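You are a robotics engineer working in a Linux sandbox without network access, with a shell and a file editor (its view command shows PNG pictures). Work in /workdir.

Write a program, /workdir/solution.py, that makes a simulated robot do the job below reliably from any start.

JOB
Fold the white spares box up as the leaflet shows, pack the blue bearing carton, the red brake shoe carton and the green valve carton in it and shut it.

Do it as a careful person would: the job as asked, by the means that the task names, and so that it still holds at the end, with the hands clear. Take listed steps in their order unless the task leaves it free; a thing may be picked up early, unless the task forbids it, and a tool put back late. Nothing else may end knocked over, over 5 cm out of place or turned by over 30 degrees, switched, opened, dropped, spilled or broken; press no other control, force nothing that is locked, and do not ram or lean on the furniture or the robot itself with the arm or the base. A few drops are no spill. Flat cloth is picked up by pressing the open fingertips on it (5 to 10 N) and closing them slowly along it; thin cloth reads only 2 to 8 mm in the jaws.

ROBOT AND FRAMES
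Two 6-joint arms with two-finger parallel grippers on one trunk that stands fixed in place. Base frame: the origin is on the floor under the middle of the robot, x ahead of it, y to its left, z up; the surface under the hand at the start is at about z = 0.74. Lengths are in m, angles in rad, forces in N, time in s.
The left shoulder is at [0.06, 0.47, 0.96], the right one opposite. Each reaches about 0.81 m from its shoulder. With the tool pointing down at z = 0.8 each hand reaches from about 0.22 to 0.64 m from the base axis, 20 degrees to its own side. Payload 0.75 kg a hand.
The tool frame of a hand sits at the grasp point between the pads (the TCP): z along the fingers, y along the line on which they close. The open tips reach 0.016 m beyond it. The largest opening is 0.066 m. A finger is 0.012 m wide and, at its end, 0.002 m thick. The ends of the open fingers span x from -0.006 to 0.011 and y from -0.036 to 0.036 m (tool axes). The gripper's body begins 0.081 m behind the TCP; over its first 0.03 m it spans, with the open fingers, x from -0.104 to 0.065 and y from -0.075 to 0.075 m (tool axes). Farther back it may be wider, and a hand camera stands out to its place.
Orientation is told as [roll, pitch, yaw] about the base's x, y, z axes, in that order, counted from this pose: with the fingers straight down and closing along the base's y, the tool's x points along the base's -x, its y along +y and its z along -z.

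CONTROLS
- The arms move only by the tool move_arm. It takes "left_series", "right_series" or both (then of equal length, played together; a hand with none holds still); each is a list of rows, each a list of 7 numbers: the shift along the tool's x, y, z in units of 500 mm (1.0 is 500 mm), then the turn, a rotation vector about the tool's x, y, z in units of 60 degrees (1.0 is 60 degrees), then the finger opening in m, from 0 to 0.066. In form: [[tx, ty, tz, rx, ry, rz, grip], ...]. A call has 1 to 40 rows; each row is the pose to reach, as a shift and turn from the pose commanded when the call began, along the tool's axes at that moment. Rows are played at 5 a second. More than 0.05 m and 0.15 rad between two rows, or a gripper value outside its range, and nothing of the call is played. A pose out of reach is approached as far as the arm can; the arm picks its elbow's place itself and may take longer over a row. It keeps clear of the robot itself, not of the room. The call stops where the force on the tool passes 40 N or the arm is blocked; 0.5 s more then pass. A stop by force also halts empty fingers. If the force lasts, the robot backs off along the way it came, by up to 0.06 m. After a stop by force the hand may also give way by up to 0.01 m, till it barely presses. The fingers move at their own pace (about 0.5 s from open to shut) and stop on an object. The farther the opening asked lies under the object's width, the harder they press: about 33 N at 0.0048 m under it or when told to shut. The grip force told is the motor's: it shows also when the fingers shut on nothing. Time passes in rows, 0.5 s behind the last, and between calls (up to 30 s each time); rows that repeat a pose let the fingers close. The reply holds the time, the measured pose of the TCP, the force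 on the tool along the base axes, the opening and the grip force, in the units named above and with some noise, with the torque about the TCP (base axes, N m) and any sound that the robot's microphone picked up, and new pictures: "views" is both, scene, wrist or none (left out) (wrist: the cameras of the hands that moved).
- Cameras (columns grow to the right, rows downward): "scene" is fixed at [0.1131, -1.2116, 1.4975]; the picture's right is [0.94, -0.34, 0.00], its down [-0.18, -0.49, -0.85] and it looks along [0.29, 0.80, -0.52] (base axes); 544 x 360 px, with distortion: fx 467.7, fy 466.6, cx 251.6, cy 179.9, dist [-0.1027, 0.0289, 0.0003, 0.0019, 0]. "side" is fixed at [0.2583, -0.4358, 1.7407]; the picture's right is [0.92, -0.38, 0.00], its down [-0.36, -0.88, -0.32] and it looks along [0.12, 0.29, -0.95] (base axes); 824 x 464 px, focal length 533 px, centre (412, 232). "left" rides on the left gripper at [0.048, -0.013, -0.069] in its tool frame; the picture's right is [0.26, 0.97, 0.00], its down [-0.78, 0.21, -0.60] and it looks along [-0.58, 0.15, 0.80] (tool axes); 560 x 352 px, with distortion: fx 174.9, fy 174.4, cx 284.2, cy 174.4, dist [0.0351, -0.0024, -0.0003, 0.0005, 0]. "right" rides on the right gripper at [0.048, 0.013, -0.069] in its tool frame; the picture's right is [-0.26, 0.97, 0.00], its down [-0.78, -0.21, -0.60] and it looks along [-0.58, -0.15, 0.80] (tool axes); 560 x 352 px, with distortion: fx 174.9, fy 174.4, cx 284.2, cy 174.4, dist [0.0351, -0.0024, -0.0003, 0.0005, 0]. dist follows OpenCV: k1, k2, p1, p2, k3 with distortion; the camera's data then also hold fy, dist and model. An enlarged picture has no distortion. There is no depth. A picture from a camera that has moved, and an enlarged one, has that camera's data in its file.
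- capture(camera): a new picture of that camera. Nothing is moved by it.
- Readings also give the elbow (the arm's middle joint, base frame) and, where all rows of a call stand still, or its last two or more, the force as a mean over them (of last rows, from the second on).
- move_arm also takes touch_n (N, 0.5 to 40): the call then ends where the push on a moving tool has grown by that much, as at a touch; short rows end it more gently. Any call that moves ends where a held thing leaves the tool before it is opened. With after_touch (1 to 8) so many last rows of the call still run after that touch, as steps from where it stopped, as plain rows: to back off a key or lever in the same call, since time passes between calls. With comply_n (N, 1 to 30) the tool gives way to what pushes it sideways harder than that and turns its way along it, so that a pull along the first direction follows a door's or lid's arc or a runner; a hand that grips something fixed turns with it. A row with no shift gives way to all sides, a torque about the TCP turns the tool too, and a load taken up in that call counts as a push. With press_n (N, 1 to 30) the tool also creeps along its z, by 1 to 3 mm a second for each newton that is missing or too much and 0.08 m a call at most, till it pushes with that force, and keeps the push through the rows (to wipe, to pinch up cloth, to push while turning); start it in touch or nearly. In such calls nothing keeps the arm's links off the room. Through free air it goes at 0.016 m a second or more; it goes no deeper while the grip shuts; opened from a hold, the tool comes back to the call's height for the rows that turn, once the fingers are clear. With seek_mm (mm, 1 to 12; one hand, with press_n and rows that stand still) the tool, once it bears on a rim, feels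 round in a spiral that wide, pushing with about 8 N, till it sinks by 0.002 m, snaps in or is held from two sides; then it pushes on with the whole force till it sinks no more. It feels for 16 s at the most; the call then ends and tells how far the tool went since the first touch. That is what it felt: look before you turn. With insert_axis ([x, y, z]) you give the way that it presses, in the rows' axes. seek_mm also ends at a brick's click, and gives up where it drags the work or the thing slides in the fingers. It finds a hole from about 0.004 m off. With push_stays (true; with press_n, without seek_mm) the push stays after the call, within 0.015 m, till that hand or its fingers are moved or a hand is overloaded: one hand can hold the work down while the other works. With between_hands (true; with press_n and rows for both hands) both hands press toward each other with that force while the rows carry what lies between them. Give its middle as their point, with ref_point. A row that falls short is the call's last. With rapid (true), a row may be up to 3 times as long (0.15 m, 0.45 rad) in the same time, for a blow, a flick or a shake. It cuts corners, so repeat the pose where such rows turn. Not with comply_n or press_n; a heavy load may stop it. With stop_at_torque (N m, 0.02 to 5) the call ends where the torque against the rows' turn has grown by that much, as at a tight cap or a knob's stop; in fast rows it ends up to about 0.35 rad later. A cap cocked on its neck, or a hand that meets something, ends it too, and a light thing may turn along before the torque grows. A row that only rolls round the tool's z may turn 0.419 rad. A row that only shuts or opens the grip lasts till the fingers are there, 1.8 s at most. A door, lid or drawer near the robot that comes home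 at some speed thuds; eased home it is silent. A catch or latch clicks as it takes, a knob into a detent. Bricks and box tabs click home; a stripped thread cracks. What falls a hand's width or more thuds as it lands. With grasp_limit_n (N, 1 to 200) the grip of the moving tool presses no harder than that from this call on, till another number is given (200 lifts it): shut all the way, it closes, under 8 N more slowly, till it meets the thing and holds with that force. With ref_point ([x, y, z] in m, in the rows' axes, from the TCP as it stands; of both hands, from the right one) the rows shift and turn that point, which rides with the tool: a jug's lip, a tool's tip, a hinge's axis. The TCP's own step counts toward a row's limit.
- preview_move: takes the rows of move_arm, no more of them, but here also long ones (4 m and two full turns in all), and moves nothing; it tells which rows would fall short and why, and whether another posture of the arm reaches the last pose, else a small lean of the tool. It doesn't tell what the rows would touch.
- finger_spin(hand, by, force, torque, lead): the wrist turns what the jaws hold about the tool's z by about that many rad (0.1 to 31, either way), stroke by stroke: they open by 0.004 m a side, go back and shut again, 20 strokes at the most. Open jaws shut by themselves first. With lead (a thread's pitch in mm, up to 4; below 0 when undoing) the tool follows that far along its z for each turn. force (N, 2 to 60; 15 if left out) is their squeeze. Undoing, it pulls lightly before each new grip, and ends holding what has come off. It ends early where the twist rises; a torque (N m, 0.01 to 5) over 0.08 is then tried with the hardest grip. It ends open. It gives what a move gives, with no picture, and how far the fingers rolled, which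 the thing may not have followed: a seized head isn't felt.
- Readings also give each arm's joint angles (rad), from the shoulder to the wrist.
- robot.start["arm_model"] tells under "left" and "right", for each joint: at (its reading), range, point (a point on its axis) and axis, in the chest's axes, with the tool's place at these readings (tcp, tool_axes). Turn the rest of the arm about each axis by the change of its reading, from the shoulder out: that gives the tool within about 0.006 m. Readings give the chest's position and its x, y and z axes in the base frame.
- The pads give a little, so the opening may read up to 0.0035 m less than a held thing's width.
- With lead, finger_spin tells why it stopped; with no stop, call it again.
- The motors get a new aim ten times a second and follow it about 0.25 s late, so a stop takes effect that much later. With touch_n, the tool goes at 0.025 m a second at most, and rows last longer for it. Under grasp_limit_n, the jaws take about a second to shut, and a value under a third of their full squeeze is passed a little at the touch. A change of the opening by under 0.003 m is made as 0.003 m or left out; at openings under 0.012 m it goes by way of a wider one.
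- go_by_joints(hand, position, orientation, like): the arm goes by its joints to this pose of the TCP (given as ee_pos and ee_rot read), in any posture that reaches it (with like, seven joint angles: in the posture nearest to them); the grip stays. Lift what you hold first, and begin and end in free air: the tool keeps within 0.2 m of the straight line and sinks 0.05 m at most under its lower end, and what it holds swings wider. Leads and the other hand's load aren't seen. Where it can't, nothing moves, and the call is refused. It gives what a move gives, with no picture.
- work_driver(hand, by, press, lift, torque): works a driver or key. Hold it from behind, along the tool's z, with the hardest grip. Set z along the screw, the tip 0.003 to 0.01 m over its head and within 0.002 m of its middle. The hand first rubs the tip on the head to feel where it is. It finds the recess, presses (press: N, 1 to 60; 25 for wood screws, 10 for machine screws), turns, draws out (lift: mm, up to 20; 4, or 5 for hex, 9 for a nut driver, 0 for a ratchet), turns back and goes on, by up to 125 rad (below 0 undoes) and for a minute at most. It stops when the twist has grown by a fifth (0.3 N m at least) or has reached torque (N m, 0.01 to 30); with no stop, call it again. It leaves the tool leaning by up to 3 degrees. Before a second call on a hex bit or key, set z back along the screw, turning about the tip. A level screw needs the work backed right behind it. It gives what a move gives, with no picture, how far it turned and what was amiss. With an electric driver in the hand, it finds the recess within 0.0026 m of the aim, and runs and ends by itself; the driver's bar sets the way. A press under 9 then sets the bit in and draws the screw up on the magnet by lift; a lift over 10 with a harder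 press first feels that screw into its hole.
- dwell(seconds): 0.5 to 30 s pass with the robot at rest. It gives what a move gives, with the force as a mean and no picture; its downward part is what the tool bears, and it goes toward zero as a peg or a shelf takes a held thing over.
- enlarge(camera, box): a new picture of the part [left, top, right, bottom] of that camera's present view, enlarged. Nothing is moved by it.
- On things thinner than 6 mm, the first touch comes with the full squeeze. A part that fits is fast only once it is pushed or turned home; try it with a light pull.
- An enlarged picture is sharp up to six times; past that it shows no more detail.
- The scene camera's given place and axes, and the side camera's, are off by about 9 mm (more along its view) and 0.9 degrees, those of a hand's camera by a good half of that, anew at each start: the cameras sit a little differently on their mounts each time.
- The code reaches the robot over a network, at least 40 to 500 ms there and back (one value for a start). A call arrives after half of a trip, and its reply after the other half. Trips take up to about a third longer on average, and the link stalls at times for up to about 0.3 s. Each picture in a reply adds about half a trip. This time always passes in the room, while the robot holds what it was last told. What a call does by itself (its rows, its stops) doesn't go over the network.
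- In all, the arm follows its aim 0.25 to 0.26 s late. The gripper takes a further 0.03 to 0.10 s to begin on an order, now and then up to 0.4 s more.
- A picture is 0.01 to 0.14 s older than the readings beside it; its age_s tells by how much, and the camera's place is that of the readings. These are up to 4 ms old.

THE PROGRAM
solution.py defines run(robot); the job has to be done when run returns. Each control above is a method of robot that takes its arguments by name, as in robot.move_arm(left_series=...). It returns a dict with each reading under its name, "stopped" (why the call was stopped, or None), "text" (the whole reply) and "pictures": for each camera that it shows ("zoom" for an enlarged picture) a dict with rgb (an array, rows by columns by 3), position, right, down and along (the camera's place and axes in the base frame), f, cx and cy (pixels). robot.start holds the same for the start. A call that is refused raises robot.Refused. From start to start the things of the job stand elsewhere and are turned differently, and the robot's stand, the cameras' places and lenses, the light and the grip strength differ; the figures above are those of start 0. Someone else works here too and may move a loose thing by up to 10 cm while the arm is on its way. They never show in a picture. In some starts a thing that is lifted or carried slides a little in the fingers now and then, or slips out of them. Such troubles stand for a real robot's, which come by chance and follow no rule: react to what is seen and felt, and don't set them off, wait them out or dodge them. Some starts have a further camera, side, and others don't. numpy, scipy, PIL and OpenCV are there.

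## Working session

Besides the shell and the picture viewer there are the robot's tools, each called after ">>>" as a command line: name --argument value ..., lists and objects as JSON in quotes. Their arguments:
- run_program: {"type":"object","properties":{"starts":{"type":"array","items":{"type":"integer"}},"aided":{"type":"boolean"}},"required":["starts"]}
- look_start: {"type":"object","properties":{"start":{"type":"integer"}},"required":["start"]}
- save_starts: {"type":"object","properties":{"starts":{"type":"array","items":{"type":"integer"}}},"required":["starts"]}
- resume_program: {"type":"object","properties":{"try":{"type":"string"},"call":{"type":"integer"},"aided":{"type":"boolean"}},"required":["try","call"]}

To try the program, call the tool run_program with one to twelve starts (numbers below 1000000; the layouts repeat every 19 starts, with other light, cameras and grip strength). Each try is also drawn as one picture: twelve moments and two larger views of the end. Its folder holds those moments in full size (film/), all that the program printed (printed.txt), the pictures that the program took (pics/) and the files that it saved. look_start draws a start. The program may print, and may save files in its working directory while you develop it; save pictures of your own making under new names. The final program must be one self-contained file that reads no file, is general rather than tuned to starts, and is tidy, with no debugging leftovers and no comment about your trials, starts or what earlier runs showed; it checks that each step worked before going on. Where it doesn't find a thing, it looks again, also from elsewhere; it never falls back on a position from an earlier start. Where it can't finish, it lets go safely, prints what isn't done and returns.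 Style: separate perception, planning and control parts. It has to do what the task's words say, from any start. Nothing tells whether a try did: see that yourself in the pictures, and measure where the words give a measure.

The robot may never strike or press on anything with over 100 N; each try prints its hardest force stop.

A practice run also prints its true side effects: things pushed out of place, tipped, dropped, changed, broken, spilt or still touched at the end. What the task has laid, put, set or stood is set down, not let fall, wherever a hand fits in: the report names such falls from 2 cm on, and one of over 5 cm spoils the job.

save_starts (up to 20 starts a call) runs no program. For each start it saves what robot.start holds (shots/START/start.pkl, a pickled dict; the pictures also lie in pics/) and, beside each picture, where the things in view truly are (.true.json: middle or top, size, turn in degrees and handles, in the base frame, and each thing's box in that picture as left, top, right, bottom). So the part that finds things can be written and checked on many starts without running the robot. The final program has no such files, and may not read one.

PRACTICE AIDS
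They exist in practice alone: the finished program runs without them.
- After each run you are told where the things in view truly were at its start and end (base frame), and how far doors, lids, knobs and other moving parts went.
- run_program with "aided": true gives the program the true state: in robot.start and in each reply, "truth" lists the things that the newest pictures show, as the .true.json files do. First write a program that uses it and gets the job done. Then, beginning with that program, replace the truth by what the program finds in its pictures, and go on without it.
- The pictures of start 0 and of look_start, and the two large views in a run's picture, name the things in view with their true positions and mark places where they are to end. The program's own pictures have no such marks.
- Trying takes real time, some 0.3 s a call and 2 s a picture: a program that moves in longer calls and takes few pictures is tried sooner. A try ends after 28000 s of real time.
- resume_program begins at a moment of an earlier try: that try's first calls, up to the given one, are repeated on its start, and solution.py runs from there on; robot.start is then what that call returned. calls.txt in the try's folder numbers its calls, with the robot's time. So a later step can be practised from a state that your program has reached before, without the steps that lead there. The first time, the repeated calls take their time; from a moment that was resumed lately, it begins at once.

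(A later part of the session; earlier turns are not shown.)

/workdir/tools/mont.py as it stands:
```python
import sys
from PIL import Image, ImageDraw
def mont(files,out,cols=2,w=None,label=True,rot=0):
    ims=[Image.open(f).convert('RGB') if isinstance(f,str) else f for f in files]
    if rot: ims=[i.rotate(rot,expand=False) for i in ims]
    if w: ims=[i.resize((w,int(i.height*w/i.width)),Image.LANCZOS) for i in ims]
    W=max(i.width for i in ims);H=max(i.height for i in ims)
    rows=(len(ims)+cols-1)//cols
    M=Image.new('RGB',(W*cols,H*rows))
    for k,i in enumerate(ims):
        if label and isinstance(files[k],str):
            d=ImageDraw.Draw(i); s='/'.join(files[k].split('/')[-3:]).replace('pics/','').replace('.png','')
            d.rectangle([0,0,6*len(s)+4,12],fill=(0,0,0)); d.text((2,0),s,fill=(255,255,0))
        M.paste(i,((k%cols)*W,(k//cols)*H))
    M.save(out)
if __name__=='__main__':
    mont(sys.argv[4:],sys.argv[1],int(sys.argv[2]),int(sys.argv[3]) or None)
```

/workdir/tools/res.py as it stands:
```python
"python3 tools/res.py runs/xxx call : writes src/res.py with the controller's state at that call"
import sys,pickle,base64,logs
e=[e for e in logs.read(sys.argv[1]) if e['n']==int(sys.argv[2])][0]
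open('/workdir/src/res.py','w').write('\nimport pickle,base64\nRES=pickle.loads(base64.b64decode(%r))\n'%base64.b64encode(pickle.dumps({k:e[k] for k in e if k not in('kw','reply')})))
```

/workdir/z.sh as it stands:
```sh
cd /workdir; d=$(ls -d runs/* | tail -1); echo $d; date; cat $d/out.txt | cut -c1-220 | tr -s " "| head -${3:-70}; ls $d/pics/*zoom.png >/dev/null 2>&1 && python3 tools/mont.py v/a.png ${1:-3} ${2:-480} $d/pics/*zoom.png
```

```bash
cd /workdir && sh z.sh 3 500 70
```

```text
runs/024_start0
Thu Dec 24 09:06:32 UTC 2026
1 t3 l(-0 166 27) e(-0 0 -1) g0.0/26 r(-2 -111 25) e(-2 -1 -1) g0.0/26 box 0.474 -0.168 -17.1
2 t5 l(1 167 6) e(1 1 0) g0.0/26 r(-2 -112 2) e(-2 -2 -2) g0.0/26
3 t6 l(2 167 3) e(2 1 1) g0.0/26 r(-1 -112 1) e(-1 -2 0) g0.0/25
4 t10 l(-27 168 5) e(22 25 2) g0.0/26 r(-7 -129 2) e(-1 0 1) g0.0/26 box 0.441 -0.173 -9.2
5 t11 l(-50 142 31) e(-2 -2 -2) g0.0/26 r(-3 -127 33) e(3 2 2) g0.0/26 box 0.441 -0.174 -8.7
6 t14 l(-0 167 27) e(-0 1 -1) g0.0/25 r(-3 -110 28) e(-3 -0 3) g0.0/26 box 0.441 -0.174 -8.8
7 t15 l(1 165 5) e(1 -1 0) g0.0/26 r(-4 -111 2) e(-3 -0 -2) g0.0/26 box 0.441 -0.174 -8.5
8 t17 l(-0 164 4) e(1 -1 1) g0.0/25 r(-3 -111 1) e(-3 0 1) g0.0/26 box 0.442 -0.173 -8.8
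9 t19 l(-12 168 4) e(15 15 2) g0.0/26 r(-4 -116 2) e(-1 5 1) g0.0/26 box 0.429 -0.179 -4.9
10 t21 l(-27 153 32) e(-1 -2 -1) g0.0/26 r(0 -118 30) e(4 3 -1) g0.0/25 box 0.429 -0.180 -4.6
11 t24 l(-2 165 28) e(-2 -1 0) g0.0/26 r(4 -109 23) e(4 1 -2) g0.0/26
12 t25 l(2 165 6) e(2 -1 1) g0.0/26 r(-1 -110 4) e(-1 0 1) g0.0/26
13 t27 l(2 165 4) e(2 -1 1) g0.0/26 r(-2 -111 2) e(-2 -1 1) g0.0/26
14 t28 l(-3 168 4) e(12 11 2) g0.0/26 r(-3 -114 2) e(-4 5 1) g0.0/26 box 0.421 -0.182 -3.2
15 t30 l(-15 158 31) e(0 0 -1) g0.0/26 r(2 -116 31) e(2 1 1) g0.0/26 box 0.421 -0.183 -3.2
16 t32 l(5 251 154) e(4 0 1) g0.0/26 box 0.421 -0.183 -2.9
18 t35 r(-125 -42 29) e(2 -2 4) g66.1/0 box 0.421 -0.183 -3.0
19 t37 r(-127 -41 23) e(0 -0 -1) g66.1/0
20 t38 r(-128 -40 2) e(-1 1 -1) g66.1/0
21 t40 r(-128 -41 -1) e(-1 -0 -2) g66.1/0
22 t42 r(-124 -40 -0) e(-0 -0 -2) g57.1/9 box 0.421 -0.183 -2.8
23 t45 r(-112 -40 17) e(2 1 -5) g42.8/0 box 0.421 -0.182 -3.0 ns 11
24 t48 r(-128 -40 -0) e(-1 1 -2) g63.3/1 box 0.422 -0.182 -2.7
25 t50 r(-124 -40 -0) e(-2 -0 -2) g55.4/10 box 0.419 -0.183 -2.5
26 t53 r(-116 -41 20) e(-1 2 -1) g51.5/10 box 0.423 -0.181 -3.3 ns 61
27 t55 r(-128 -40 -0) e(-1 3 -2) g61.3/1 box 0.424 -0.181 -3.5 ns 27
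28 t57 r(-121 -40 -0) e(1 2 -2) g46.5/9 box 0.421 -0.182 -3.3
29 t61 r(-114 -39 16) e(-2 5 -2) g39.8/0 box 0.424 -0.181 -3.7 ns 81
30 t64 r(-126 -39 0) e(-3 3 -2) g52.9/1 box 0.424 -0.183 -3.5 ns 42
31 t66 r(-119 -38 0) e(-1 0 -1) g39.2/1 box 0.419 -0.185 -3.1
32 t68 r(-126 -39 -0) e(-1 0 -2) g57.4/1 box 0.424 -0.185 -3.5
33 t70 r(-118 -38 0) e(2 -0 -2) g40.3/0 box 0.421 -0.185 -3.1
34 t73 r(-126 -39 -0) e(0 0 -2) g57.4/2 box 0.425 -0.185 -3.5
35 t75 r(-118 -39 0) e(2 -0 -1) g40.9/2 box 0.422 -0.185 -3.3
36 t78 r(-126 -38 -0) e(0 -0 -2) g57.4/2 box 0.425 -0.185 -3.1
```

```bash
cd /workdir && ls && ls src exp tools && cat b.sh z.sh && cat src/a_geom.py src/b_model.py
```

```text
__pycache__
b.sh
exp
out.txt
pics
runs
shots
solution.py
src
start0
tools
v
z.sh
exp:
e1.py
e10.py
e11.py
e2.py
e3.py
e4.py
e5.py
e6.py
e7.py
e8.py
e9.py

src:
a_geom.py
b_model.py
base0.py
c_control.py
cal_s0.py
dev0.py
dev1.py
e_skills.py
res.py

tools:
cal0.py
cal1.py
cal2.py
cal3.py
env.py
logs.py
mkcal0.py
mock.py
mont.py
rect.py
res.py
top.py
cd /workdir; rm -f v/*.png; cat src/a_geom.py src/b_model.py src/c_control.py src/e_skills.py src/cal_s0.py src/res.py src/dev1.py $@ > solution.py; python3 -m py_compile solution.py
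cd /workdir; d=$(ls -d runs/* | tail -1); echo $d; date; cat $d/out.txt | cut -c1-220 | tr -s " "| head -${3:-70}; ls $d/pics/*zoom.png >/dev/null 2>&1 && python3 tools/mont.py v/a.png ${1:-3} ${2:-480} $d/pics/*zoom.png
"""Fold the white spares box, pack the three cartons into it and shut it."""
import cv2
import numpy as np
from scipy.ndimage import map_coordinates
from scipy.optimize import least_squares

# ======================================================================================
# Geometry
# ======================================================================================

EX, EY, EZ = np.eye(3)
HANDS = ("left", "right")
MM = 0.001
DEG = np.pi / 180
OPEN = 0.066


class Trouble(Exception):
    """A step cannot be carried out."""


def unit(v):
    v = np.asarray(v, float)
    return v / np.linalg.norm(v)


def cross(a, b):
    return a[..., [1, 2, 0]] * b[..., [2, 0, 1]] - a[..., [2, 0, 1]] * b[..., [1, 2, 0]]


def rot(vector):
    """Rotation matrix of a rotation vector."""
    return cv2.Rodrigues(np.asarray(vector, float))[0]


def rotvec(matrix):
    skew = np.array([matrix[2, 1] - matrix[1, 2], matrix[0, 2] - matrix[2, 0], matrix[1, 0] - matrix[0, 1]]) / 2
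    if np.trace(matrix) > 2.9999:
        return skew
    return cv2.Rodrigues(np.ascontiguousarray(matrix))[0].ravel()


def pose(position=(0, 0, 0), rotation=None):
    matrix = np.eye(4)
    matrix[:3, 3] = position
    if rotation is not None:
        matrix[:3, :3] = rotation
    return matrix


def inverse(matrix):
    return pose(-matrix[:3, :3].T @ matrix[:3, 3], matrix[:3, :3].T)


def apply(matrix, points):
    return np.asarray(points, float) @ matrix[:3, :3].T + matrix[:3, 3]


def turn_about(point, vector):
    """The motion that turns by a rotation vector about a point."""
    rotation = rot(vector)
    return pose(point - rotation @ point, rotation)


def pose_gap(goal, now):
    """Shift and turn, along the outer axes, that lead from one pose to the other."""
    return np.concatenate([goal[:3, 3] - now[:3, 3], rotvec(goal[:3, :3] @ now[:3, :3].T)])


def nudged(matrix, gap):
    return pose(matrix[:3, 3] + gap[:3], rot(gap[3:]) @ matrix[:3, :3])


def orthonormal(matrix):
    u, _, v = np.linalg.svd(matrix)
    return u @ v


def tool_axes(along, closing):
    """Tool orientation from the direction of the fingers and, roughly, the line they close on."""
    z = unit(along)
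    y = unit(closing - z * (z @ closing))
    return np.column_stack([cross(y, z), y, z])


def wrap(angle):
    return (angle + np.pi) % (2 * np.pi) - np.pi


class Chain:
    """Kinematics of one arm, both as its motors read and as it truly stands.

    The true pose is that of the tip frame: tool axes, midway between the ends of the fingers.
    `errors` holds joint offsets, sag under gravity, the shift and turn of the foot, and the
    shift and turn of the camera on its mount.
    """

    JOINTS = [0, 1, 3, 4, 5, 6]
    TIP = np.array([0.0025, 0.0, 0.016])
    SPREAD = np.r_[[0.04] * 6, [1e-6, 0.002, 0.004, 0.01, 0.01, 1e-6], [0.005] * 3, [0.01] * 3, [0.006] * 3, [0.01] * 3]

    def __init__(self, model, chest):
        self.rest = np.array(model["at"])[self.JOINTS]
        self.limits = np.array(model["range"])[self.JOINTS]
        self.points = apply(chest, np.array(model["point"])[self.JOINTS])
        self.axes = np.array([unit(chest[:3, :3] @ a) for a in np.array(model["axis"])[self.JOINTS]])
        self.tool = chest @ pose(model["tcp"], orthonormal(np.array(model["tool_axes"]).T))
        self.errors = np.zeros(len(self.SPREAD))
        self.tip = self.TIP.copy()

    def links(self, q):
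        """Tool pose as read, with a point on each joint's axis and that axis."""
        rotation, shift = np.eye(3), np.zeros(3)
        points, axes = np.empty((6, 3)), np.empty((6, 3))
        for j, change in enumerate(q - self.rest):
            points[j], axes[j] = rotation @ self.points[j] + shift, rotation @ self.axes[j]
            rotation = rotation @ rot(self.axes[j] * change)
            shift = points[j] - rotation @ self.points[j]
        return pose(shift, rotation) @ self.tool, points, axes

    def load(self, q):
        """Torque of gravity on each joint."""
        tool, points, axes = self.links(q)
        masses = ((0.8, (points[1] + points[2]) / 2, 2), (0.8, (points[2] + points[4]) / 2, 3),
                  (1.0, apply(tool, [0, 0, -0.12]), 6))
        torque = np.zeros(6)
        for mass, centre, borne_by in masses:
            lever = centre - points[:borne_by]
            torque[:borne_by] += 9.8 * mass * (axes[:borne_by, 1] * lever[:, 0] - axes[:borne_by, 0] * lever[:, 1])
        return torque

    def true_tool(self, q, errors, load=None):
        load = self.load(q) if load is None else load
        foot = pose(errors[12:15]) @ turn_about(self.points[0], errors[15:18])
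        return foot @ self.links(q + errors[:6] + errors[6:12] * load)[0]

    def tip_pose(self, q):
        return self.true_tool(q, self.errors) @ pose(self.tip)

    def solve(self, goal, q):
        """Joint readings near q at which the tip frame truly is at the goal, and the miss left."""
        for _ in range(25):
            now = self.tip_pose(q)
            gap = pose_gap(goal, now)
            miss = np.linalg.norm(gap[:3]) + 0.1 * np.linalg.norm(gap[3:])
            if miss < 1e-4:
                break
            _, points, axes = self.links(q)
            jacobian = np.vstack([cross(axes, now[:3, 3] - points).T, axes.T])
            step = np.linalg.solve(jacobian.T @ jacobian + 2e-5 * np.eye(6), jacobian.T @ gap)
            q = np.clip(q + step / max(1.0, abs(step).max() / 0.5), *self.limits.T)
        return q, miss



# ======================================================================================
# The box
# ======================================================================================
# Box frame: origin on the table under the middle of the base, y toward the front wall, z up.
# The "near" side is that of negative x. Panels are drawn as they lie in the flat blank, in mm.

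CARD = 2.7 * MM


class Panel:
    """A stiff panel: its parent, a point on its crease, the way it extends from there, its outline."""

    def __init__(self, parent, crease, outward, outline):
        self.parent = parent
        self.crease = np.array([*np.multiply(crease, MM), CARD / 2])
        self.outward = np.array([*outward, 0.0])
        self.outline = np.array([[x * MM, y * MM, CARD / 2] for x, y in outline])
        if np.sum(cross(self.outline, np.roll(self.outline, -1, 0))[:, 2]) < 0:
            self.outline = self.outline[::-1]
        self.length = np.max((self.outline - self.crease) @ self.outward)

    def frame(self, aside=0.0):
        """Crease frame in the flat blank: x outward, z up, moved along the box's x or y by `aside`."""
        along = cross(EZ, self.outward)
        return pose(self.crease + aside * abs(along), np.column_stack([self.outward, along, EZ]))


def make_panels():
    def mirrored(half):
        return half + [(-x, y) for x, y in half[::-1]]

    panels = {
        "base": Panel(None, (0, 0), (0, 1), mirrored([(101.5, -81.5), (101.5, 81.5)])),
        "front": Panel("base", (0, 81.5), (0, 1), mirrored([(102.2, 81.5), (102.2, 134.5)])),
        "top": Panel("front", (0, 134.5), (0, 1), mirrored([(98, 134.5), (98, 141.3)])),
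        "inner": Panel("top", (0, 141.3), (0, 1), mirrored([(98, 141.3), (95.2, 191)])),
        "back": Panel("base", (0, -81.5), (0, -1), mirrored([(100.7, -134.9), (100.7, -81.5)])),
        "lid": Panel("back", (0, -134.9), (0, -1), mirrored([(97.2, -287.7), (97.2, -134.9)])),
        "flap": Panel("lid", (0, -287.7), (0, -1), mirrored([(80.7, -332.3), (92, -287.7)])),
    }
    side = [(101.5, -78.4), (153.5, -78.4), (153.5, 78.4), (101.5, 78.4)]
    ear = [(104, 78.3), (151.5, 78.3), (151.5, 117.5), (141.7, 137), (104, 137)]
    wing = [(97.2, -140.5), (105.2, -141.8), (113.9, -147.2), (123, -157.7), (132.4, -171.8), (141.6, -189.6),
            (141.6, -262.7), (97.2, -280.3)]
    for name, s in (("near", -1), ("far", 1)):
        panels[name + " side"] = Panel("base", (101.5 * s, 0), (s, 0), [(x * s, y) for x, y in side])
        for end, e in (("front", 1), ("back", -1)):
            panels[f"{name} {end} ear"] = Panel(name + " side", (128 * s, 78.3 * e), (0, e),
                                                [(x * s, y * e) for x, y in ear])
        panels[name + " wing"] = Panel("lid", (97.2 * s, -226), (s, 0), [(x * s, y) for x, y in wing])
    return panels


PANELS = make_panels()


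def folded(name, angles):
    """The motion that takes a panel from the flat blank to its place at these crease angles."""
    panel = PANELS[name]
    if panel.parent is None:
        return np.eye(4)
    return folded(panel.parent, angles) @ turn_about(panel.crease, cross(panel.outward, EZ) * angles.get(name, 0.0))


def rest_angle(bend, held):
    """Where a crease springs back to from a bend that was brief or was held for a while."""
    return max(0.0, 0.63 * (bend - 7.5 * DEG) if held else 0.6 * (bend - 15 * DEG))
```

```bash
cd /workdir && cat src/c_control.py src/e_skills.py
```

```text
# ======================================================================================
# Control
# ======================================================================================

DOWN = np.diag([-1.0, 1.0, -1.0])


def read_pose(reply, hand):
    roll, pitch, yaw = reply[hand + "_ee_rot"]
    return pose(reply[hand + "_ee_pos"], rot(EZ * yaw) @ rot(EY * pitch) @ rot(EX * roll) @ DOWN)


class Arm:
    """One arm: what it reads, what it was told, and how far its soft joints trail."""

    SAG = np.array([0, -0.0007, 0, 0, -0.008, 0])
    FRICTION = np.array([0.002, 0.007, 0.009, 0.004, 0.004, 0.003])
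    LOAD_FRICTION = np.array([0, 0.0008, 0, 0, 0, 0])
    STIFFNESS = np.array([50.0, 280.0, 240.0, 80.0, 45.0, 12.0])

    def __init__(self, name, start):
        self.name = name
        chest = pose(start["chest position"], np.array(start["chest axes"]).T)
        self.chain = Chain(start["arm_model"][name], chest)
        self.read(start)
        self.grip = float(np.clip(self.opening, 0, OPEN))
        self.restart()

    def read(self, reply):
        self.reading = read_pose(reply, self.name)
        self.opening = reply[self.name + "_opening"]
        self.force = np.array(reply[self.name + "_wrist_force"])
        self.squeeze = reply[self.name + "_grasp_force"]
        q = np.array(reply[self.name + "_joint angles"])[Chain.JOINTS]
        tool, points, axes = self.chain.links(q)
        jacobian = cross(axes, tool[:3, 3] - points).T
        self.q = q + jacobian.T @ np.linalg.solve(jacobian @ jacobian.T + 0.01 * np.eye(3), (self.reading - tool)[:3, 3])

    def restart(self):
        """The robot takes the measured pose as the commanded one."""
        self.aim = self.reading
        self.wanted_q = self.q
        self.sense = np.zeros(6)
        self.push = np.zeros(3)

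    def trim(self):
        """In free air: put the miss that is left down to the commanded pose. Gives that miss."""
        miss = pose_gap(self.reading, self.chain.links(self.wanted_q)[0])
        self.aim = nudged(self.aim, miss)
        return np.linalg.norm(miss[:3]) + 0.1 * np.linalg.norm(miss[3:])

    @property
    def tip(self):
        return self.chain.tip_pose(self.q)

    @property
    def wanted(self):
        return self.chain.tip_pose(self.wanted_q)

    def row(self, q, grip, push, origin):
        """The row that brings the joints to q and the tip to push, led by as much as they will trail."""
        self.sense = np.clip(self.sense + (q - self.wanted_q) / 0.002, -1, 1)
        load = self.chain.load(q)
        lead = self.SAG * load + self.sense * (self.FRICTION + self.LOAD_FRICTION * abs(load))
        tool, points, axes = self.chain.links(q)
        lead += cross(axes, apply(tool, Chain.TIP) - points) @ push / self.STIFFNESS
        gap = pose_gap(self.chain.links(q + lead)[0], self.aim)
        self.aim = nudged(self.aim, gap / max(1, np.linalg.norm(gap[:3]) / 0.049, np.linalg.norm(gap[3:]) / 0.148))
        self.wanted_q, self.grip, self.push = q, grip, push
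        step = inverse(origin) @ self.aim
        return [*map(float, step[:3, 3] / 0.5), *map(float, rotvec(step[:3, :3]) / (60 * DEG)), float(grip)]

    def grasp_axes(self, along, closing):
        """Tool orientation for these fingers, of the two possible the one that leaves the wrist least rolled."""
        axes = tool_axes(along, closing)
        outward = unit([1.0, -np.sign(self.chain.points[0, 1]), 0.0])
        return axes if axes[:, 0] @ (outward + EZ) < 0 else tool_axes(along, -closing)

    def reaches(self, tip):
        q, miss = self.chain.solve(tip, self.wanted_q)
        return miss < MM and bool(np.all(abs(q[:, None] - self.chain.limits) > 0.03))


class Way:
    """A waypoint: true pose of the tip frame, finger opening, and the force that the tip is to exert."""

    def __init__(self, tip, grip, push=(0.0, 0.0, 0.0)):
        self.tip, self.grip, self.push = tip, float(np.clip(grip, 0, OPEN)), np.array(push, float)


class Rig:
    """The robot: turns waypoints into rows and keeps the readings."""

    def __init__(self, robot):
        self.robot = robot
        self.reply = robot.start
        self.arms = {hand: Arm(hand, robot.start) for hand in HANDS}

    def call(self, control, **arguments):
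        reply = getattr(self.robot, control)(**arguments)
        if "left_ee_pos" in reply:
            self.reply = reply
            for arm in self.arms.values():
                arm.read(reply)
        return reply

    def plan(self, hand, ways, step, turn):
        """Joint readings, opening and push for each row along straight lines through the waypoints."""
        arm = self.arms[hand]
        tip, q, push, rows = arm.wanted, arm.wanted_q, arm.push, []
        for way in ways:
            gap = pose_gap(way.tip, tip)
            lengths = np.linalg.norm([gap[:3], gap[3:], way.push - push], axis=1) / [step, turn, 4.0]
            count = max(1, int(np.ceil(lengths.max())))
            for part in np.arange(1, count + 1) / count:
                q, miss = arm.chain.solve(nudged(tip, gap * part), q)
                if miss > 3 * MM:
                    raise Trouble(f"the {hand} hand cannot reach {way.tip[:3, 3].round(3)}")
                rows.append((q, way.grip, push + (way.push - push) * part))
            tip, push = way.tip, way.push
        return rows

    def move(self, left=None, right=None, step=0.04, turn=0.13, **options):
        """Move through the waypoints. True if the move ran to its end."""
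        plans = {hand: self.plan(hand, ways, step, turn) for hand, ways in zip(HANDS, (left, right)) if ways}
        count = max(map(len, plans.values()))
        for first in range(0, count, 40):
            for hand, rows in plans.items():
                arm, origin = self.arms[hand], self.arms[hand].aim
                options[hand + "_series"] = [arm.row(*rows[min(i, len(rows) - 1)], origin)
                                             for i in range(first, min(count, first + 40))]
            reply = self.call("move_arm", **options)
            halted = [hand for hand in plans
                      if reply["stopped"] or any(key.startswith(hand + " hand out of reach") for key in reply)]
            for hand in halted:
                self.arms[hand].restart()
            if halted:
                return False
        return True

    def approach(self, **ways):
        """Come to the last waypoint of each hand by way of those before it, which lie in free air."""
        for _ in range(3):
            if self.move(**{hand: path[:-1] for hand, path in ways.items()}):
                if max([self.arms[hand].trim() for hand in ways]) < 5 * MM:
                    break
            ways = {hand: path[-2:] for hand, path in ways.items()}
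        return self.move(**{hand: path[-1:] for hand, path in ways.items()}, step=0.008)

    def wait(self, seconds):
        self.call("dwell", seconds=seconds)


# ======================================================================================
# Skills
# ======================================================================================

SETTING_TIME = 6.0
CLEAR = 0.10


class Folder:
    """Raises a panel that lies flat on the table, with one hand.

    One fingertip pins the card just inside the crease while the other bites the panel's edge, and the hand
    tips over. Once the panel stands steeply enough it is taken between the pads and bent past upright.
    """

    PIN = np.array([0.0, 0.0, -15.0])
    BITE_N = 12
    LEVEL = -2.4 * DEG
    TIPPED = 44 * DEG
    LEAN = -19 * DEG
    ROOT = 15 * MM

    def __init__(self, rig, hand, crease, length):
        self.rig, self.hand, self.arm = rig, hand, rig.arms[hand]
        self.crease, self.length = crease, length
        self.angle = self.slant = self.flat_span = 0.0
        self.inset = min(8 * MM, (OPEN - length) / 2)

    def go(self, ways, **options):
        return self.rig.move(**{self.hand: ways}, **options)

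    def way(self, inner, tilt, span, grip=None, push=(0, 0, 0)):
        """Waypoint with the inner fingertip at (outward, up) from the crease and the outer one `span` from it."""
        closing = np.array([np.cos(tilt), 0, np.sin(tilt)])
        middle = apply(self.crease, np.array([inner[0], 0, inner[1]]) + closing * span / 2)
        axes = self.crease[:3, :3]
        tip = pose(middle, self.arm.grasp_axes(axes @ rot(closing * self.slant) @ cross(EY, closing), axes @ closing))
        return Way(tip, span if grip is None else grip, push)

    def clasp(self, angle, grip, root=ROOT):
        """Waypoint with the pads on both faces of the panel, which stands at this angle."""
        return self.way(root * np.array([np.cos(angle), np.sin(angle)]), angle - 90 * DEG, 0, grip)

    def bite(self):
        """One lift of the edge. True if the edge stayed on the finger to the end."""
        pin = (-self.inset, CARD / 2)
        span = self.inset + self.length * np.cos(self.angle)
        tight = span - 13 * MM
        self.go([self.way(pin, self.LEVEL, span, tight, self.PIN)] * 4, grasp_limit_n=self.BITE_N)
        if self.arm.squeeze > 4:
            span = self.arm.opening
            self.flat_span = self.flat_span or span
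            self.angle = min(np.arccos(np.clip(1 - (self.flat_span - span - 3 * MM) / self.length, 0, 1)), 60 * DEG)
            self.go([self.way(pin, tilt, span - self.inset * (1 - np.cos(tilt)), tight, self.PIN)
                     for tilt in np.linspace(0, self.TIPPED, 11)])
        held = self.arm.squeeze > 4
        if held:
            self.angle = rest_angle(self.angle + self.TIPPED + 7 * DEG, False)
        tilt = np.arcsin(self.arm.wanted[:3, 2] @ self.crease[:3, 0])
        wide = min(OPEN, span + 6 * MM)
        self.go([self.way(pin, t, wide, None, self.PIN) for t in (tilt, *np.linspace(tilt, self.LEVEL, 8))])
        return held

    def lift(self):
        wide = min(OPEN, self.length + 2 * self.inset)
        self.rig.approach(**{self.hand: [self.way((-self.inset, height), self.LEVEL, wide)
                                         for height in (CLEAR, 25 * MM, 3 * MM)]})
        self.go([self.way((-self.inset, CARD / 2), self.LEVEL, wide, None, self.PIN)])
        for _ in range(6):
            self.bite()
            if self.angle > 38 * DEG:
                return True
        return False

    def bend(self, angle, hold=SETTING_TIME):
        self.crease = pose(EZ * np.clip(self.arm.tip[2, 3] - self.arm.wanted[2, 3], -4 * MM, 4 * MM)) @ self.crease
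        inner = self.ROOT * np.array([np.cos(self.angle), np.sin(self.angle)]) + [-2 * MM, 3 * MM]
        unpin = self.way((-self.inset, 6 * MM), 0, self.arm.grip)
        for self.slant in np.array([0, 10, -10, 20, -20, 30, -30]) * DEG:
            if all(self.arm.reaches(self.clasp(a, 0).tip) for a in (86 * DEG + self.LEAN, angle)):
                break
        self.go([unpin] +
                [self.way(inner, tilt, (self.length - self.ROOT) * np.cos(self.angle - tilt) + 8 * MM)
                 for tilt in np.linspace(0, self.LEAN, 5)], grasp_limit_n=200)
        start = 90 * DEG + self.LEAN
        self.go([self.clasp(start, 0)] * 5)
        self.go([self.clasp(a, 0) for a in np.linspace(start, angle, 13)])
        if hold:
            self.rig.wait(hold)
        self.angle = rest_angle(angle, hold)
        self.go([self.clasp(a, 0) for a in np.linspace(angle, max(start, self.angle), 10)])

    def let_go(self):
        angle = max(self.angle, 90 * DEG + self.LEAN)
        self.go([self.clasp(angle, 0.03)] * 3 + [self.clasp(angle, 0.03, CLEAR)])


def stand(arm, point, tilt, push=0.0, grip=0.0, across=None):
    """Waypoint for fingertips on a point, leaning toward the arm's shoulder and pressing down."""
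    outward = unit((point - arm.chain.points[0]) * [1, 1, 0])
    if across is not None:
        outward = unit(outward - across * (outward @ across))
    axes = arm.grasp_axes(outward * np.sin(tilt) - EZ * np.cos(tilt), cross(EZ, outward))
    return Way(pose(point + EZ * 4.5 * MM * np.sin(tilt), axes), grip, -EZ * push)


def slide_blank(rig, box, goal):
    """Drag the flat blank over the table under the fingertips of both hands."""
    spots = {"left": ((0, 0.166), 35 * DEG), "right": ((0, -0.110), 10 * DEG)}

    def ways(frame, *stations):
        return {hand: [stand(rig.arms[hand], apply(frame, [*spot, height]), tilt, push) for height, push in stations]
                for hand, (spot, tilt) in spots.items()}

    rig.approach(**ways(box, (0.15, 0), (0.025, 0), (CARD, 0)))
    rig.move(**ways(box, (0, 10)))
    rig.move(**ways(goal, (0, 10)), step=0.01)
    rig.move(**ways(goal, (0, 0), (0.03, 0)))
```

```bash
cd /workdir && cat src/dev1.py exp/e11.py tools/mock.py tools/res.py tools/env.py; head -c 1500 src/cal_s0.py
```

```text
import pickle,builtins
np.set_printoptions(suppress=True,linewidth=200)
def print(*a,**k):
    with open('out.txt','a') as f: builtins.print(*a,**k,file=f)
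LOG=[]
NAMES={'right back ear':'near back ear','right side':'near side','back wall':'back','right lid wing':'near wing','right front ear':'near front ear','lid':'lid','front wall':'front','left back ear':'far back ear','left side':'far side','left lid wing':'far wing','left front ear':'far front ear','inner wall':'inner','wall top':'top','lid flap':'flap'}
short=lambda n: ''.join(w[0] for w in n.split()) if ' ' in n else n
class Dev(Rig):
    def __init__(s,robot,cal=None):
        if 'arm_model' not in robot.start: robot.start['arm_model']=RES.get('AM',AM)
        Rig.__init__(s,robot); s.n=0; s.ang={}; s.B=np.eye(4); s.shown={}; s.things={}; s.cams=CAMS
        for h in cal or {}: s.arms[h].chain.errors=np.array(cal[h][0]); s.arms[h].chain.tip=np.array(cal[h][1])
        if robot.start['time']>0:
            s.n=RES['n']; s.ang=RES.get('ang',{}); s.B=RES.get('B',s.B)
            for h,a in s.arms.items(): e=RES['arms'][h]; a.aim=e['aim']; a.wanted_q=e['wq']; a.sense=e['sense']; a.push=e['push']; a.grip=e['grip']
        s.truth(robot.start)
    def truth(s,r):
        T=r.get('truth') or []; A=[];W=[];b=None
        for t in T:
            s.things[t['name']]=t
            if t['name']=='white spares box': b=t; A.append(0); W.append(complex(*t['centre'][:2]))
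            elif t['name'][17:] in NAMES: s.ang[NAMES[t['name'][17:]]]=t['now']*DEG
        PV={'back wall':-81.5j,'front wall':81.5j,'right side':-101.5,'left side':101.5}
        for t in T:
            if t['name'][17:] in PV: A.append(PV[t['name'][17:]]*MM); W.append(complex(*t['pivot'][:2]))
        if b:
            A=np.array(A);W=np.array(W); y0=(b['yaw']-180)*DEG
            yaw=wrap(y0+np.clip(wrap(np.angle(((W-W.mean())*np.conj(A-A.mean())).sum())-y0),-.5*DEG,.5*DEG)*(len(A)>2)); c=W.mean()-A.mean()*np.exp(1j*yaw)
            s.B=pose([c.real,c.imag,0.74],rot(EZ*yaw)); s.bs='box %.3f %.3f %.1f'%(c.real,c.imag,yaw/DEG)+(' tilt %s'%b['tilt'] if b['tilt'] else '')
    def call(s,name,**kw):
        r=Rig.call(s,name,**kw); s.n+=1; s.truth(r); o=[]
        for h,a in s.arms.items():
            if h+'_series' in kw:
                Bi=inverse(s.B); f=lambda v:'(%s)'%' '.join('%.0f'%x for x in v)
                o+=[h[0]+f((Bi@a.tip)[:3,3]*1000),'e'+f(Bi[:3,:3]@(a.tip-a.wanted)[:3,3]*1000),'g%.1f/%.0f'%(a.opening*1000,a.squeeze)]
        if getattr(s,'bs',0)!=s.shown.get('box'): o.append(s.bs); s.shown['box']=s.bs
        for k,v in s.ang.items():
            if abs(v-s.shown.get(k,0))>0.9*DEG: o.append('%s %.0f'%(short(k),v/DEG)); s.shown[k]=v
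        if r.get('stopped'): o.append('STOP '+r['stopped'][11:90])
        o+=[k+str(r[k]) for k in r if 'out of reach' in k]+[l for l in r.get('text','').split('\n') if 'sound' in l or 'heard' in l or 'click' in l]
        if o: print(s.n,'t%.0f'%s.reply['time'],*o)
        LOG.append(dict(n=s.n,name=name,kw=kw,ang=dict(s.ang),B=s.B,AM=s.robot.start['arm_model'],arms={h:dict(aim=a.aim,wq=a.wanted_q,q=a.q,sense=a.sense,push=a.push,grip=a.grip) for h,a in s.arms.items()},reply={k:v for k,v in r.items() if k!='pictures'}))
        with open('log.pkl','ab') as f: pickle.dump(LOG[-1],f)
        return r
    def zoom(s,cam,p,half):
        c=s.cams[cam]; d=apply(s.B,np.array(p)*MM)-c['position']; z=d@c['along']; x=d@c['right']/z; y=d@c['down']/z
        k=c.get('dist',[0,0]); r2=x*x+y*y; m=1+k[0]*r2+k[1]*r2*r2
        u=c['cx']+c['f']*x*m; v=c['cy']+c['f']*y*m; h=c['f']*half*MM/z
        return s.call('enlarge',camera=cam,box=[float(t) for t in (u-h*1.5,v-h,u+h*1.5,v+h)])
def run(robot):
    b=Dev(robot,CAL); GOAL=pose([0.415,-0.19,0.74])
    for k in range(3):
        B=b.B; b.B=GOAL; slide_blank(b,B,GOAL)
        g=pose_gap(GOAL,b.B)
        if np.linalg.norm(g[:3])<0.008 and abs(g[5])<3*DEG: break
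    b.move(left=[stand(b.arms['left'],apply(b.B,[0,0.25,0.15]),35*DEG)])
    for name,hold in (('near side',3),('far side',6)):
        f=Folder(b,'right',b.B@PANELS[name].frame(-0.04),PANELS[name].length)
        b.call('capture',camera='right')
        if not f.lift(): return
        f.bend(138*DEG,hold); f.let_go()
    b.zoom('scene',[0,0,20],120)
"""kinematic dry run: python3 tools/mock.py [start | runs/xxx call]"""
import sys,pickle,json,glob,os,numpy as np,runpy
G=runpy.run_path('/workdir/solution.py'); globals().update({k:G[k] for k in ('Arm','pose','rot','rotvec','DOWN','HANDS','Chain')})
from scipy.spatial.transform import Rotation as Rot
G['Arm'].trim=lambda s:0
class Mock:
    class Refused(Exception): pass
    def __init__(s,a):
        if a[0].startswith('runs'):
            d=a[0]; n=int(a[1]); k=d.split('start')[-1].split('_')[0].strip('/')
            st=pickle.load(open('/workdir/shots/%s/start.pkl'%k,'rb'))
            import logs; st.update([e for e in logs.read('/workdir/'+d) if e['n']==n][0]['reply'])
        else:
            st=pickle.load(open('/workdir/shots/%s/start.pkl'%a[0],'rb')); st['truth']=json.load(open('/workdir/shots/%s/pics/000_side.true.json'%a[0]))['things']
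        s.start=st; s.now=dict(st,truth=[]); s.arms={h:Arm(h,st) for h in HANDS}
        for h,a in s.arms.items():
            a.chain.tip=np.zeros(3)
            if st['time']>0: a.aim=G['RES']['arms'][h]['aim']
    def move_arm(s,**kw):
        for h in HANDS:
            if h+'_series' not in kw: continue
            a=s.arms[h]; o=a.aim
            for r in kw[h+'_series']:
                a.aim=o@pose(np.array(r[:3])*.5,rot(np.array(r[3:6])*np.pi/3)); a.q,m=a.chain.solve(a.aim,a.q)
                if m>0.003: print('mock: miss',h,m,a.q)
            s.now[h+'_ee_pos']=a.aim[:3,3].tolist(); s.now[h+'_ee_rot']=Rot.from_matrix(a.aim[:3,:3]@DOWN).as_euler('xyz').tolist()
            s.now[h+'_joint angles']=np.insert(a.q,2,0).tolist(); s.now[h+'_opening']=r[6]+(0.006 if kw.get('grasp_limit_n',99)<50 else 0); s.now[h+'_grasp_force']=10; n=len(kw[h+'_series'])
        s.now['time']+=n*.2+.9; s.now['stopped']=None
        return dict(s.now)
    def __getattr__(s,n): return lambda **k: dict(s.now)
os.makedirs('/tmp/mock',exist_ok=True); m=Mock(sys.argv[1:] or ['0']); os.chdir('/tmp/mock'); open('out.txt','w')
try: G['run'](m); print('mock ok',m.now['time']-m.start['time'])
except Exception:
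    import traceback,atexit; atexit.register(lambda:(sys.stdout.flush(),os._exit(1))); print(''.join(open('out.txt').readlines()[-3:])); print('\n'.join(l for l in traceback.format_exc().split('\n')[3:] if '^^' not in l))
"python3 tools/res.py runs/xxx call : writes src/res.py with the controller's state at that call"
import sys,pickle,base64,logs
e=[e for e in logs.read(sys.argv[1]) if e['n']==int(sys.argv[2])][0]
open('/workdir/src/res.py','w').write('\nimport pickle,base64\nRES=pickle.loads(base64.b64decode(%r))\n'%base64.b64encode(pickle.dumps({k:e[k] for k in e if k not in('kw','reply')})))
import runpy,pickle,numpy as np
G=runpy.run_path('/workdir/solution.py'); globals().update({k:v for k,v in G.items() if not k.startswith('__') and k!='print'})
def start(s): return pickle.load(open(f'/workdir/shots/{s}/start.pkl','rb'))
CAL={'left': ([0.00633, 0.02556, -0.00615, -0.02741, -0.00577, 0.00744, 0.0, -0.0007, 0.00231, 0.00175, -0.00013, -0.0, 0.00163, -0.00294, -0.00099, -0.01009, -0.01112, -0.00039, 0.0013, 4e-05, -0.01188, 0.00122, 0.00123, -0.0005], [0.00283, 0.00011, 0.01625]), 'right': ([0.02054, -0.0127, 0.00645, -0.06722, 0.02059, 0.04681, -0.0, 0.0005, 0.00239, 0.00808, 0.00023, -0.0, 0.00852, 0.00395, -0.00064, -0.0062, 0.00073, 0.00115, -0.00219, 0.00471, 0.00324, 0.00389, 0.00253, 0.00134], [0.00287, 0.00036, 0.01778])}
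CAMS={'scene': {'position': [0.1131, -1.2116, 1.4975], 'right': [0.9414, -0.3374, 0.0], 'down': [-0.1759, -0.4908, -0.8533], 'along': [0.2879, 0.8033, -0.5214], 'f': 467.7, 'cx': 251.6, 'cy': 179.9, 'fy': 466.6, 'dist': [-0.1027, 0.0289, 0.0003, 0.0019, 0.0], 'model': 'radial', 'age_s': 0.101}, 'side': {'position': [0.2583, -0.4358, 1.7407], 'right': [0.9233, -0.3841, 0.0], 'down': [-0.3641, -0.8753, -0.3181], 'along': [0.1222, 0.2937, -0.9481], 'f': 532.9, 'cx': 412.0, 'cy': 232.0, 'age_s': 0.111}}
AM={'left': {'at': [0.89762, 0.24278, 0.0, 1.42105, 0.00122, 1.4954, 0.89343], 'range': [[-3.05433, 3.05433], [-1.81514, 1.22173], [0.0, 0.0], [0.03491, 3.10669], [-3.05433, 3.05433], [-1.8326, 2.19911], [-3.05433, 3.05433]], 'point': [[0.06, 0.47, -0.048], [0.06, 0.47, 0.0], [0.06, 0.47, 0.0], [0.141, 0.3684, 0.2769], [0.2652, 0.2127, 0.2583], [0.3273, 0.1349, 0.249], [0.326, 0.1362, 0.1443]], 'axis': [[0.0, 0.0, -1.0], [0.7818, 0.6235, 0.0], [0.0, 0.0, 0.0], [0.7818, 0.623
```

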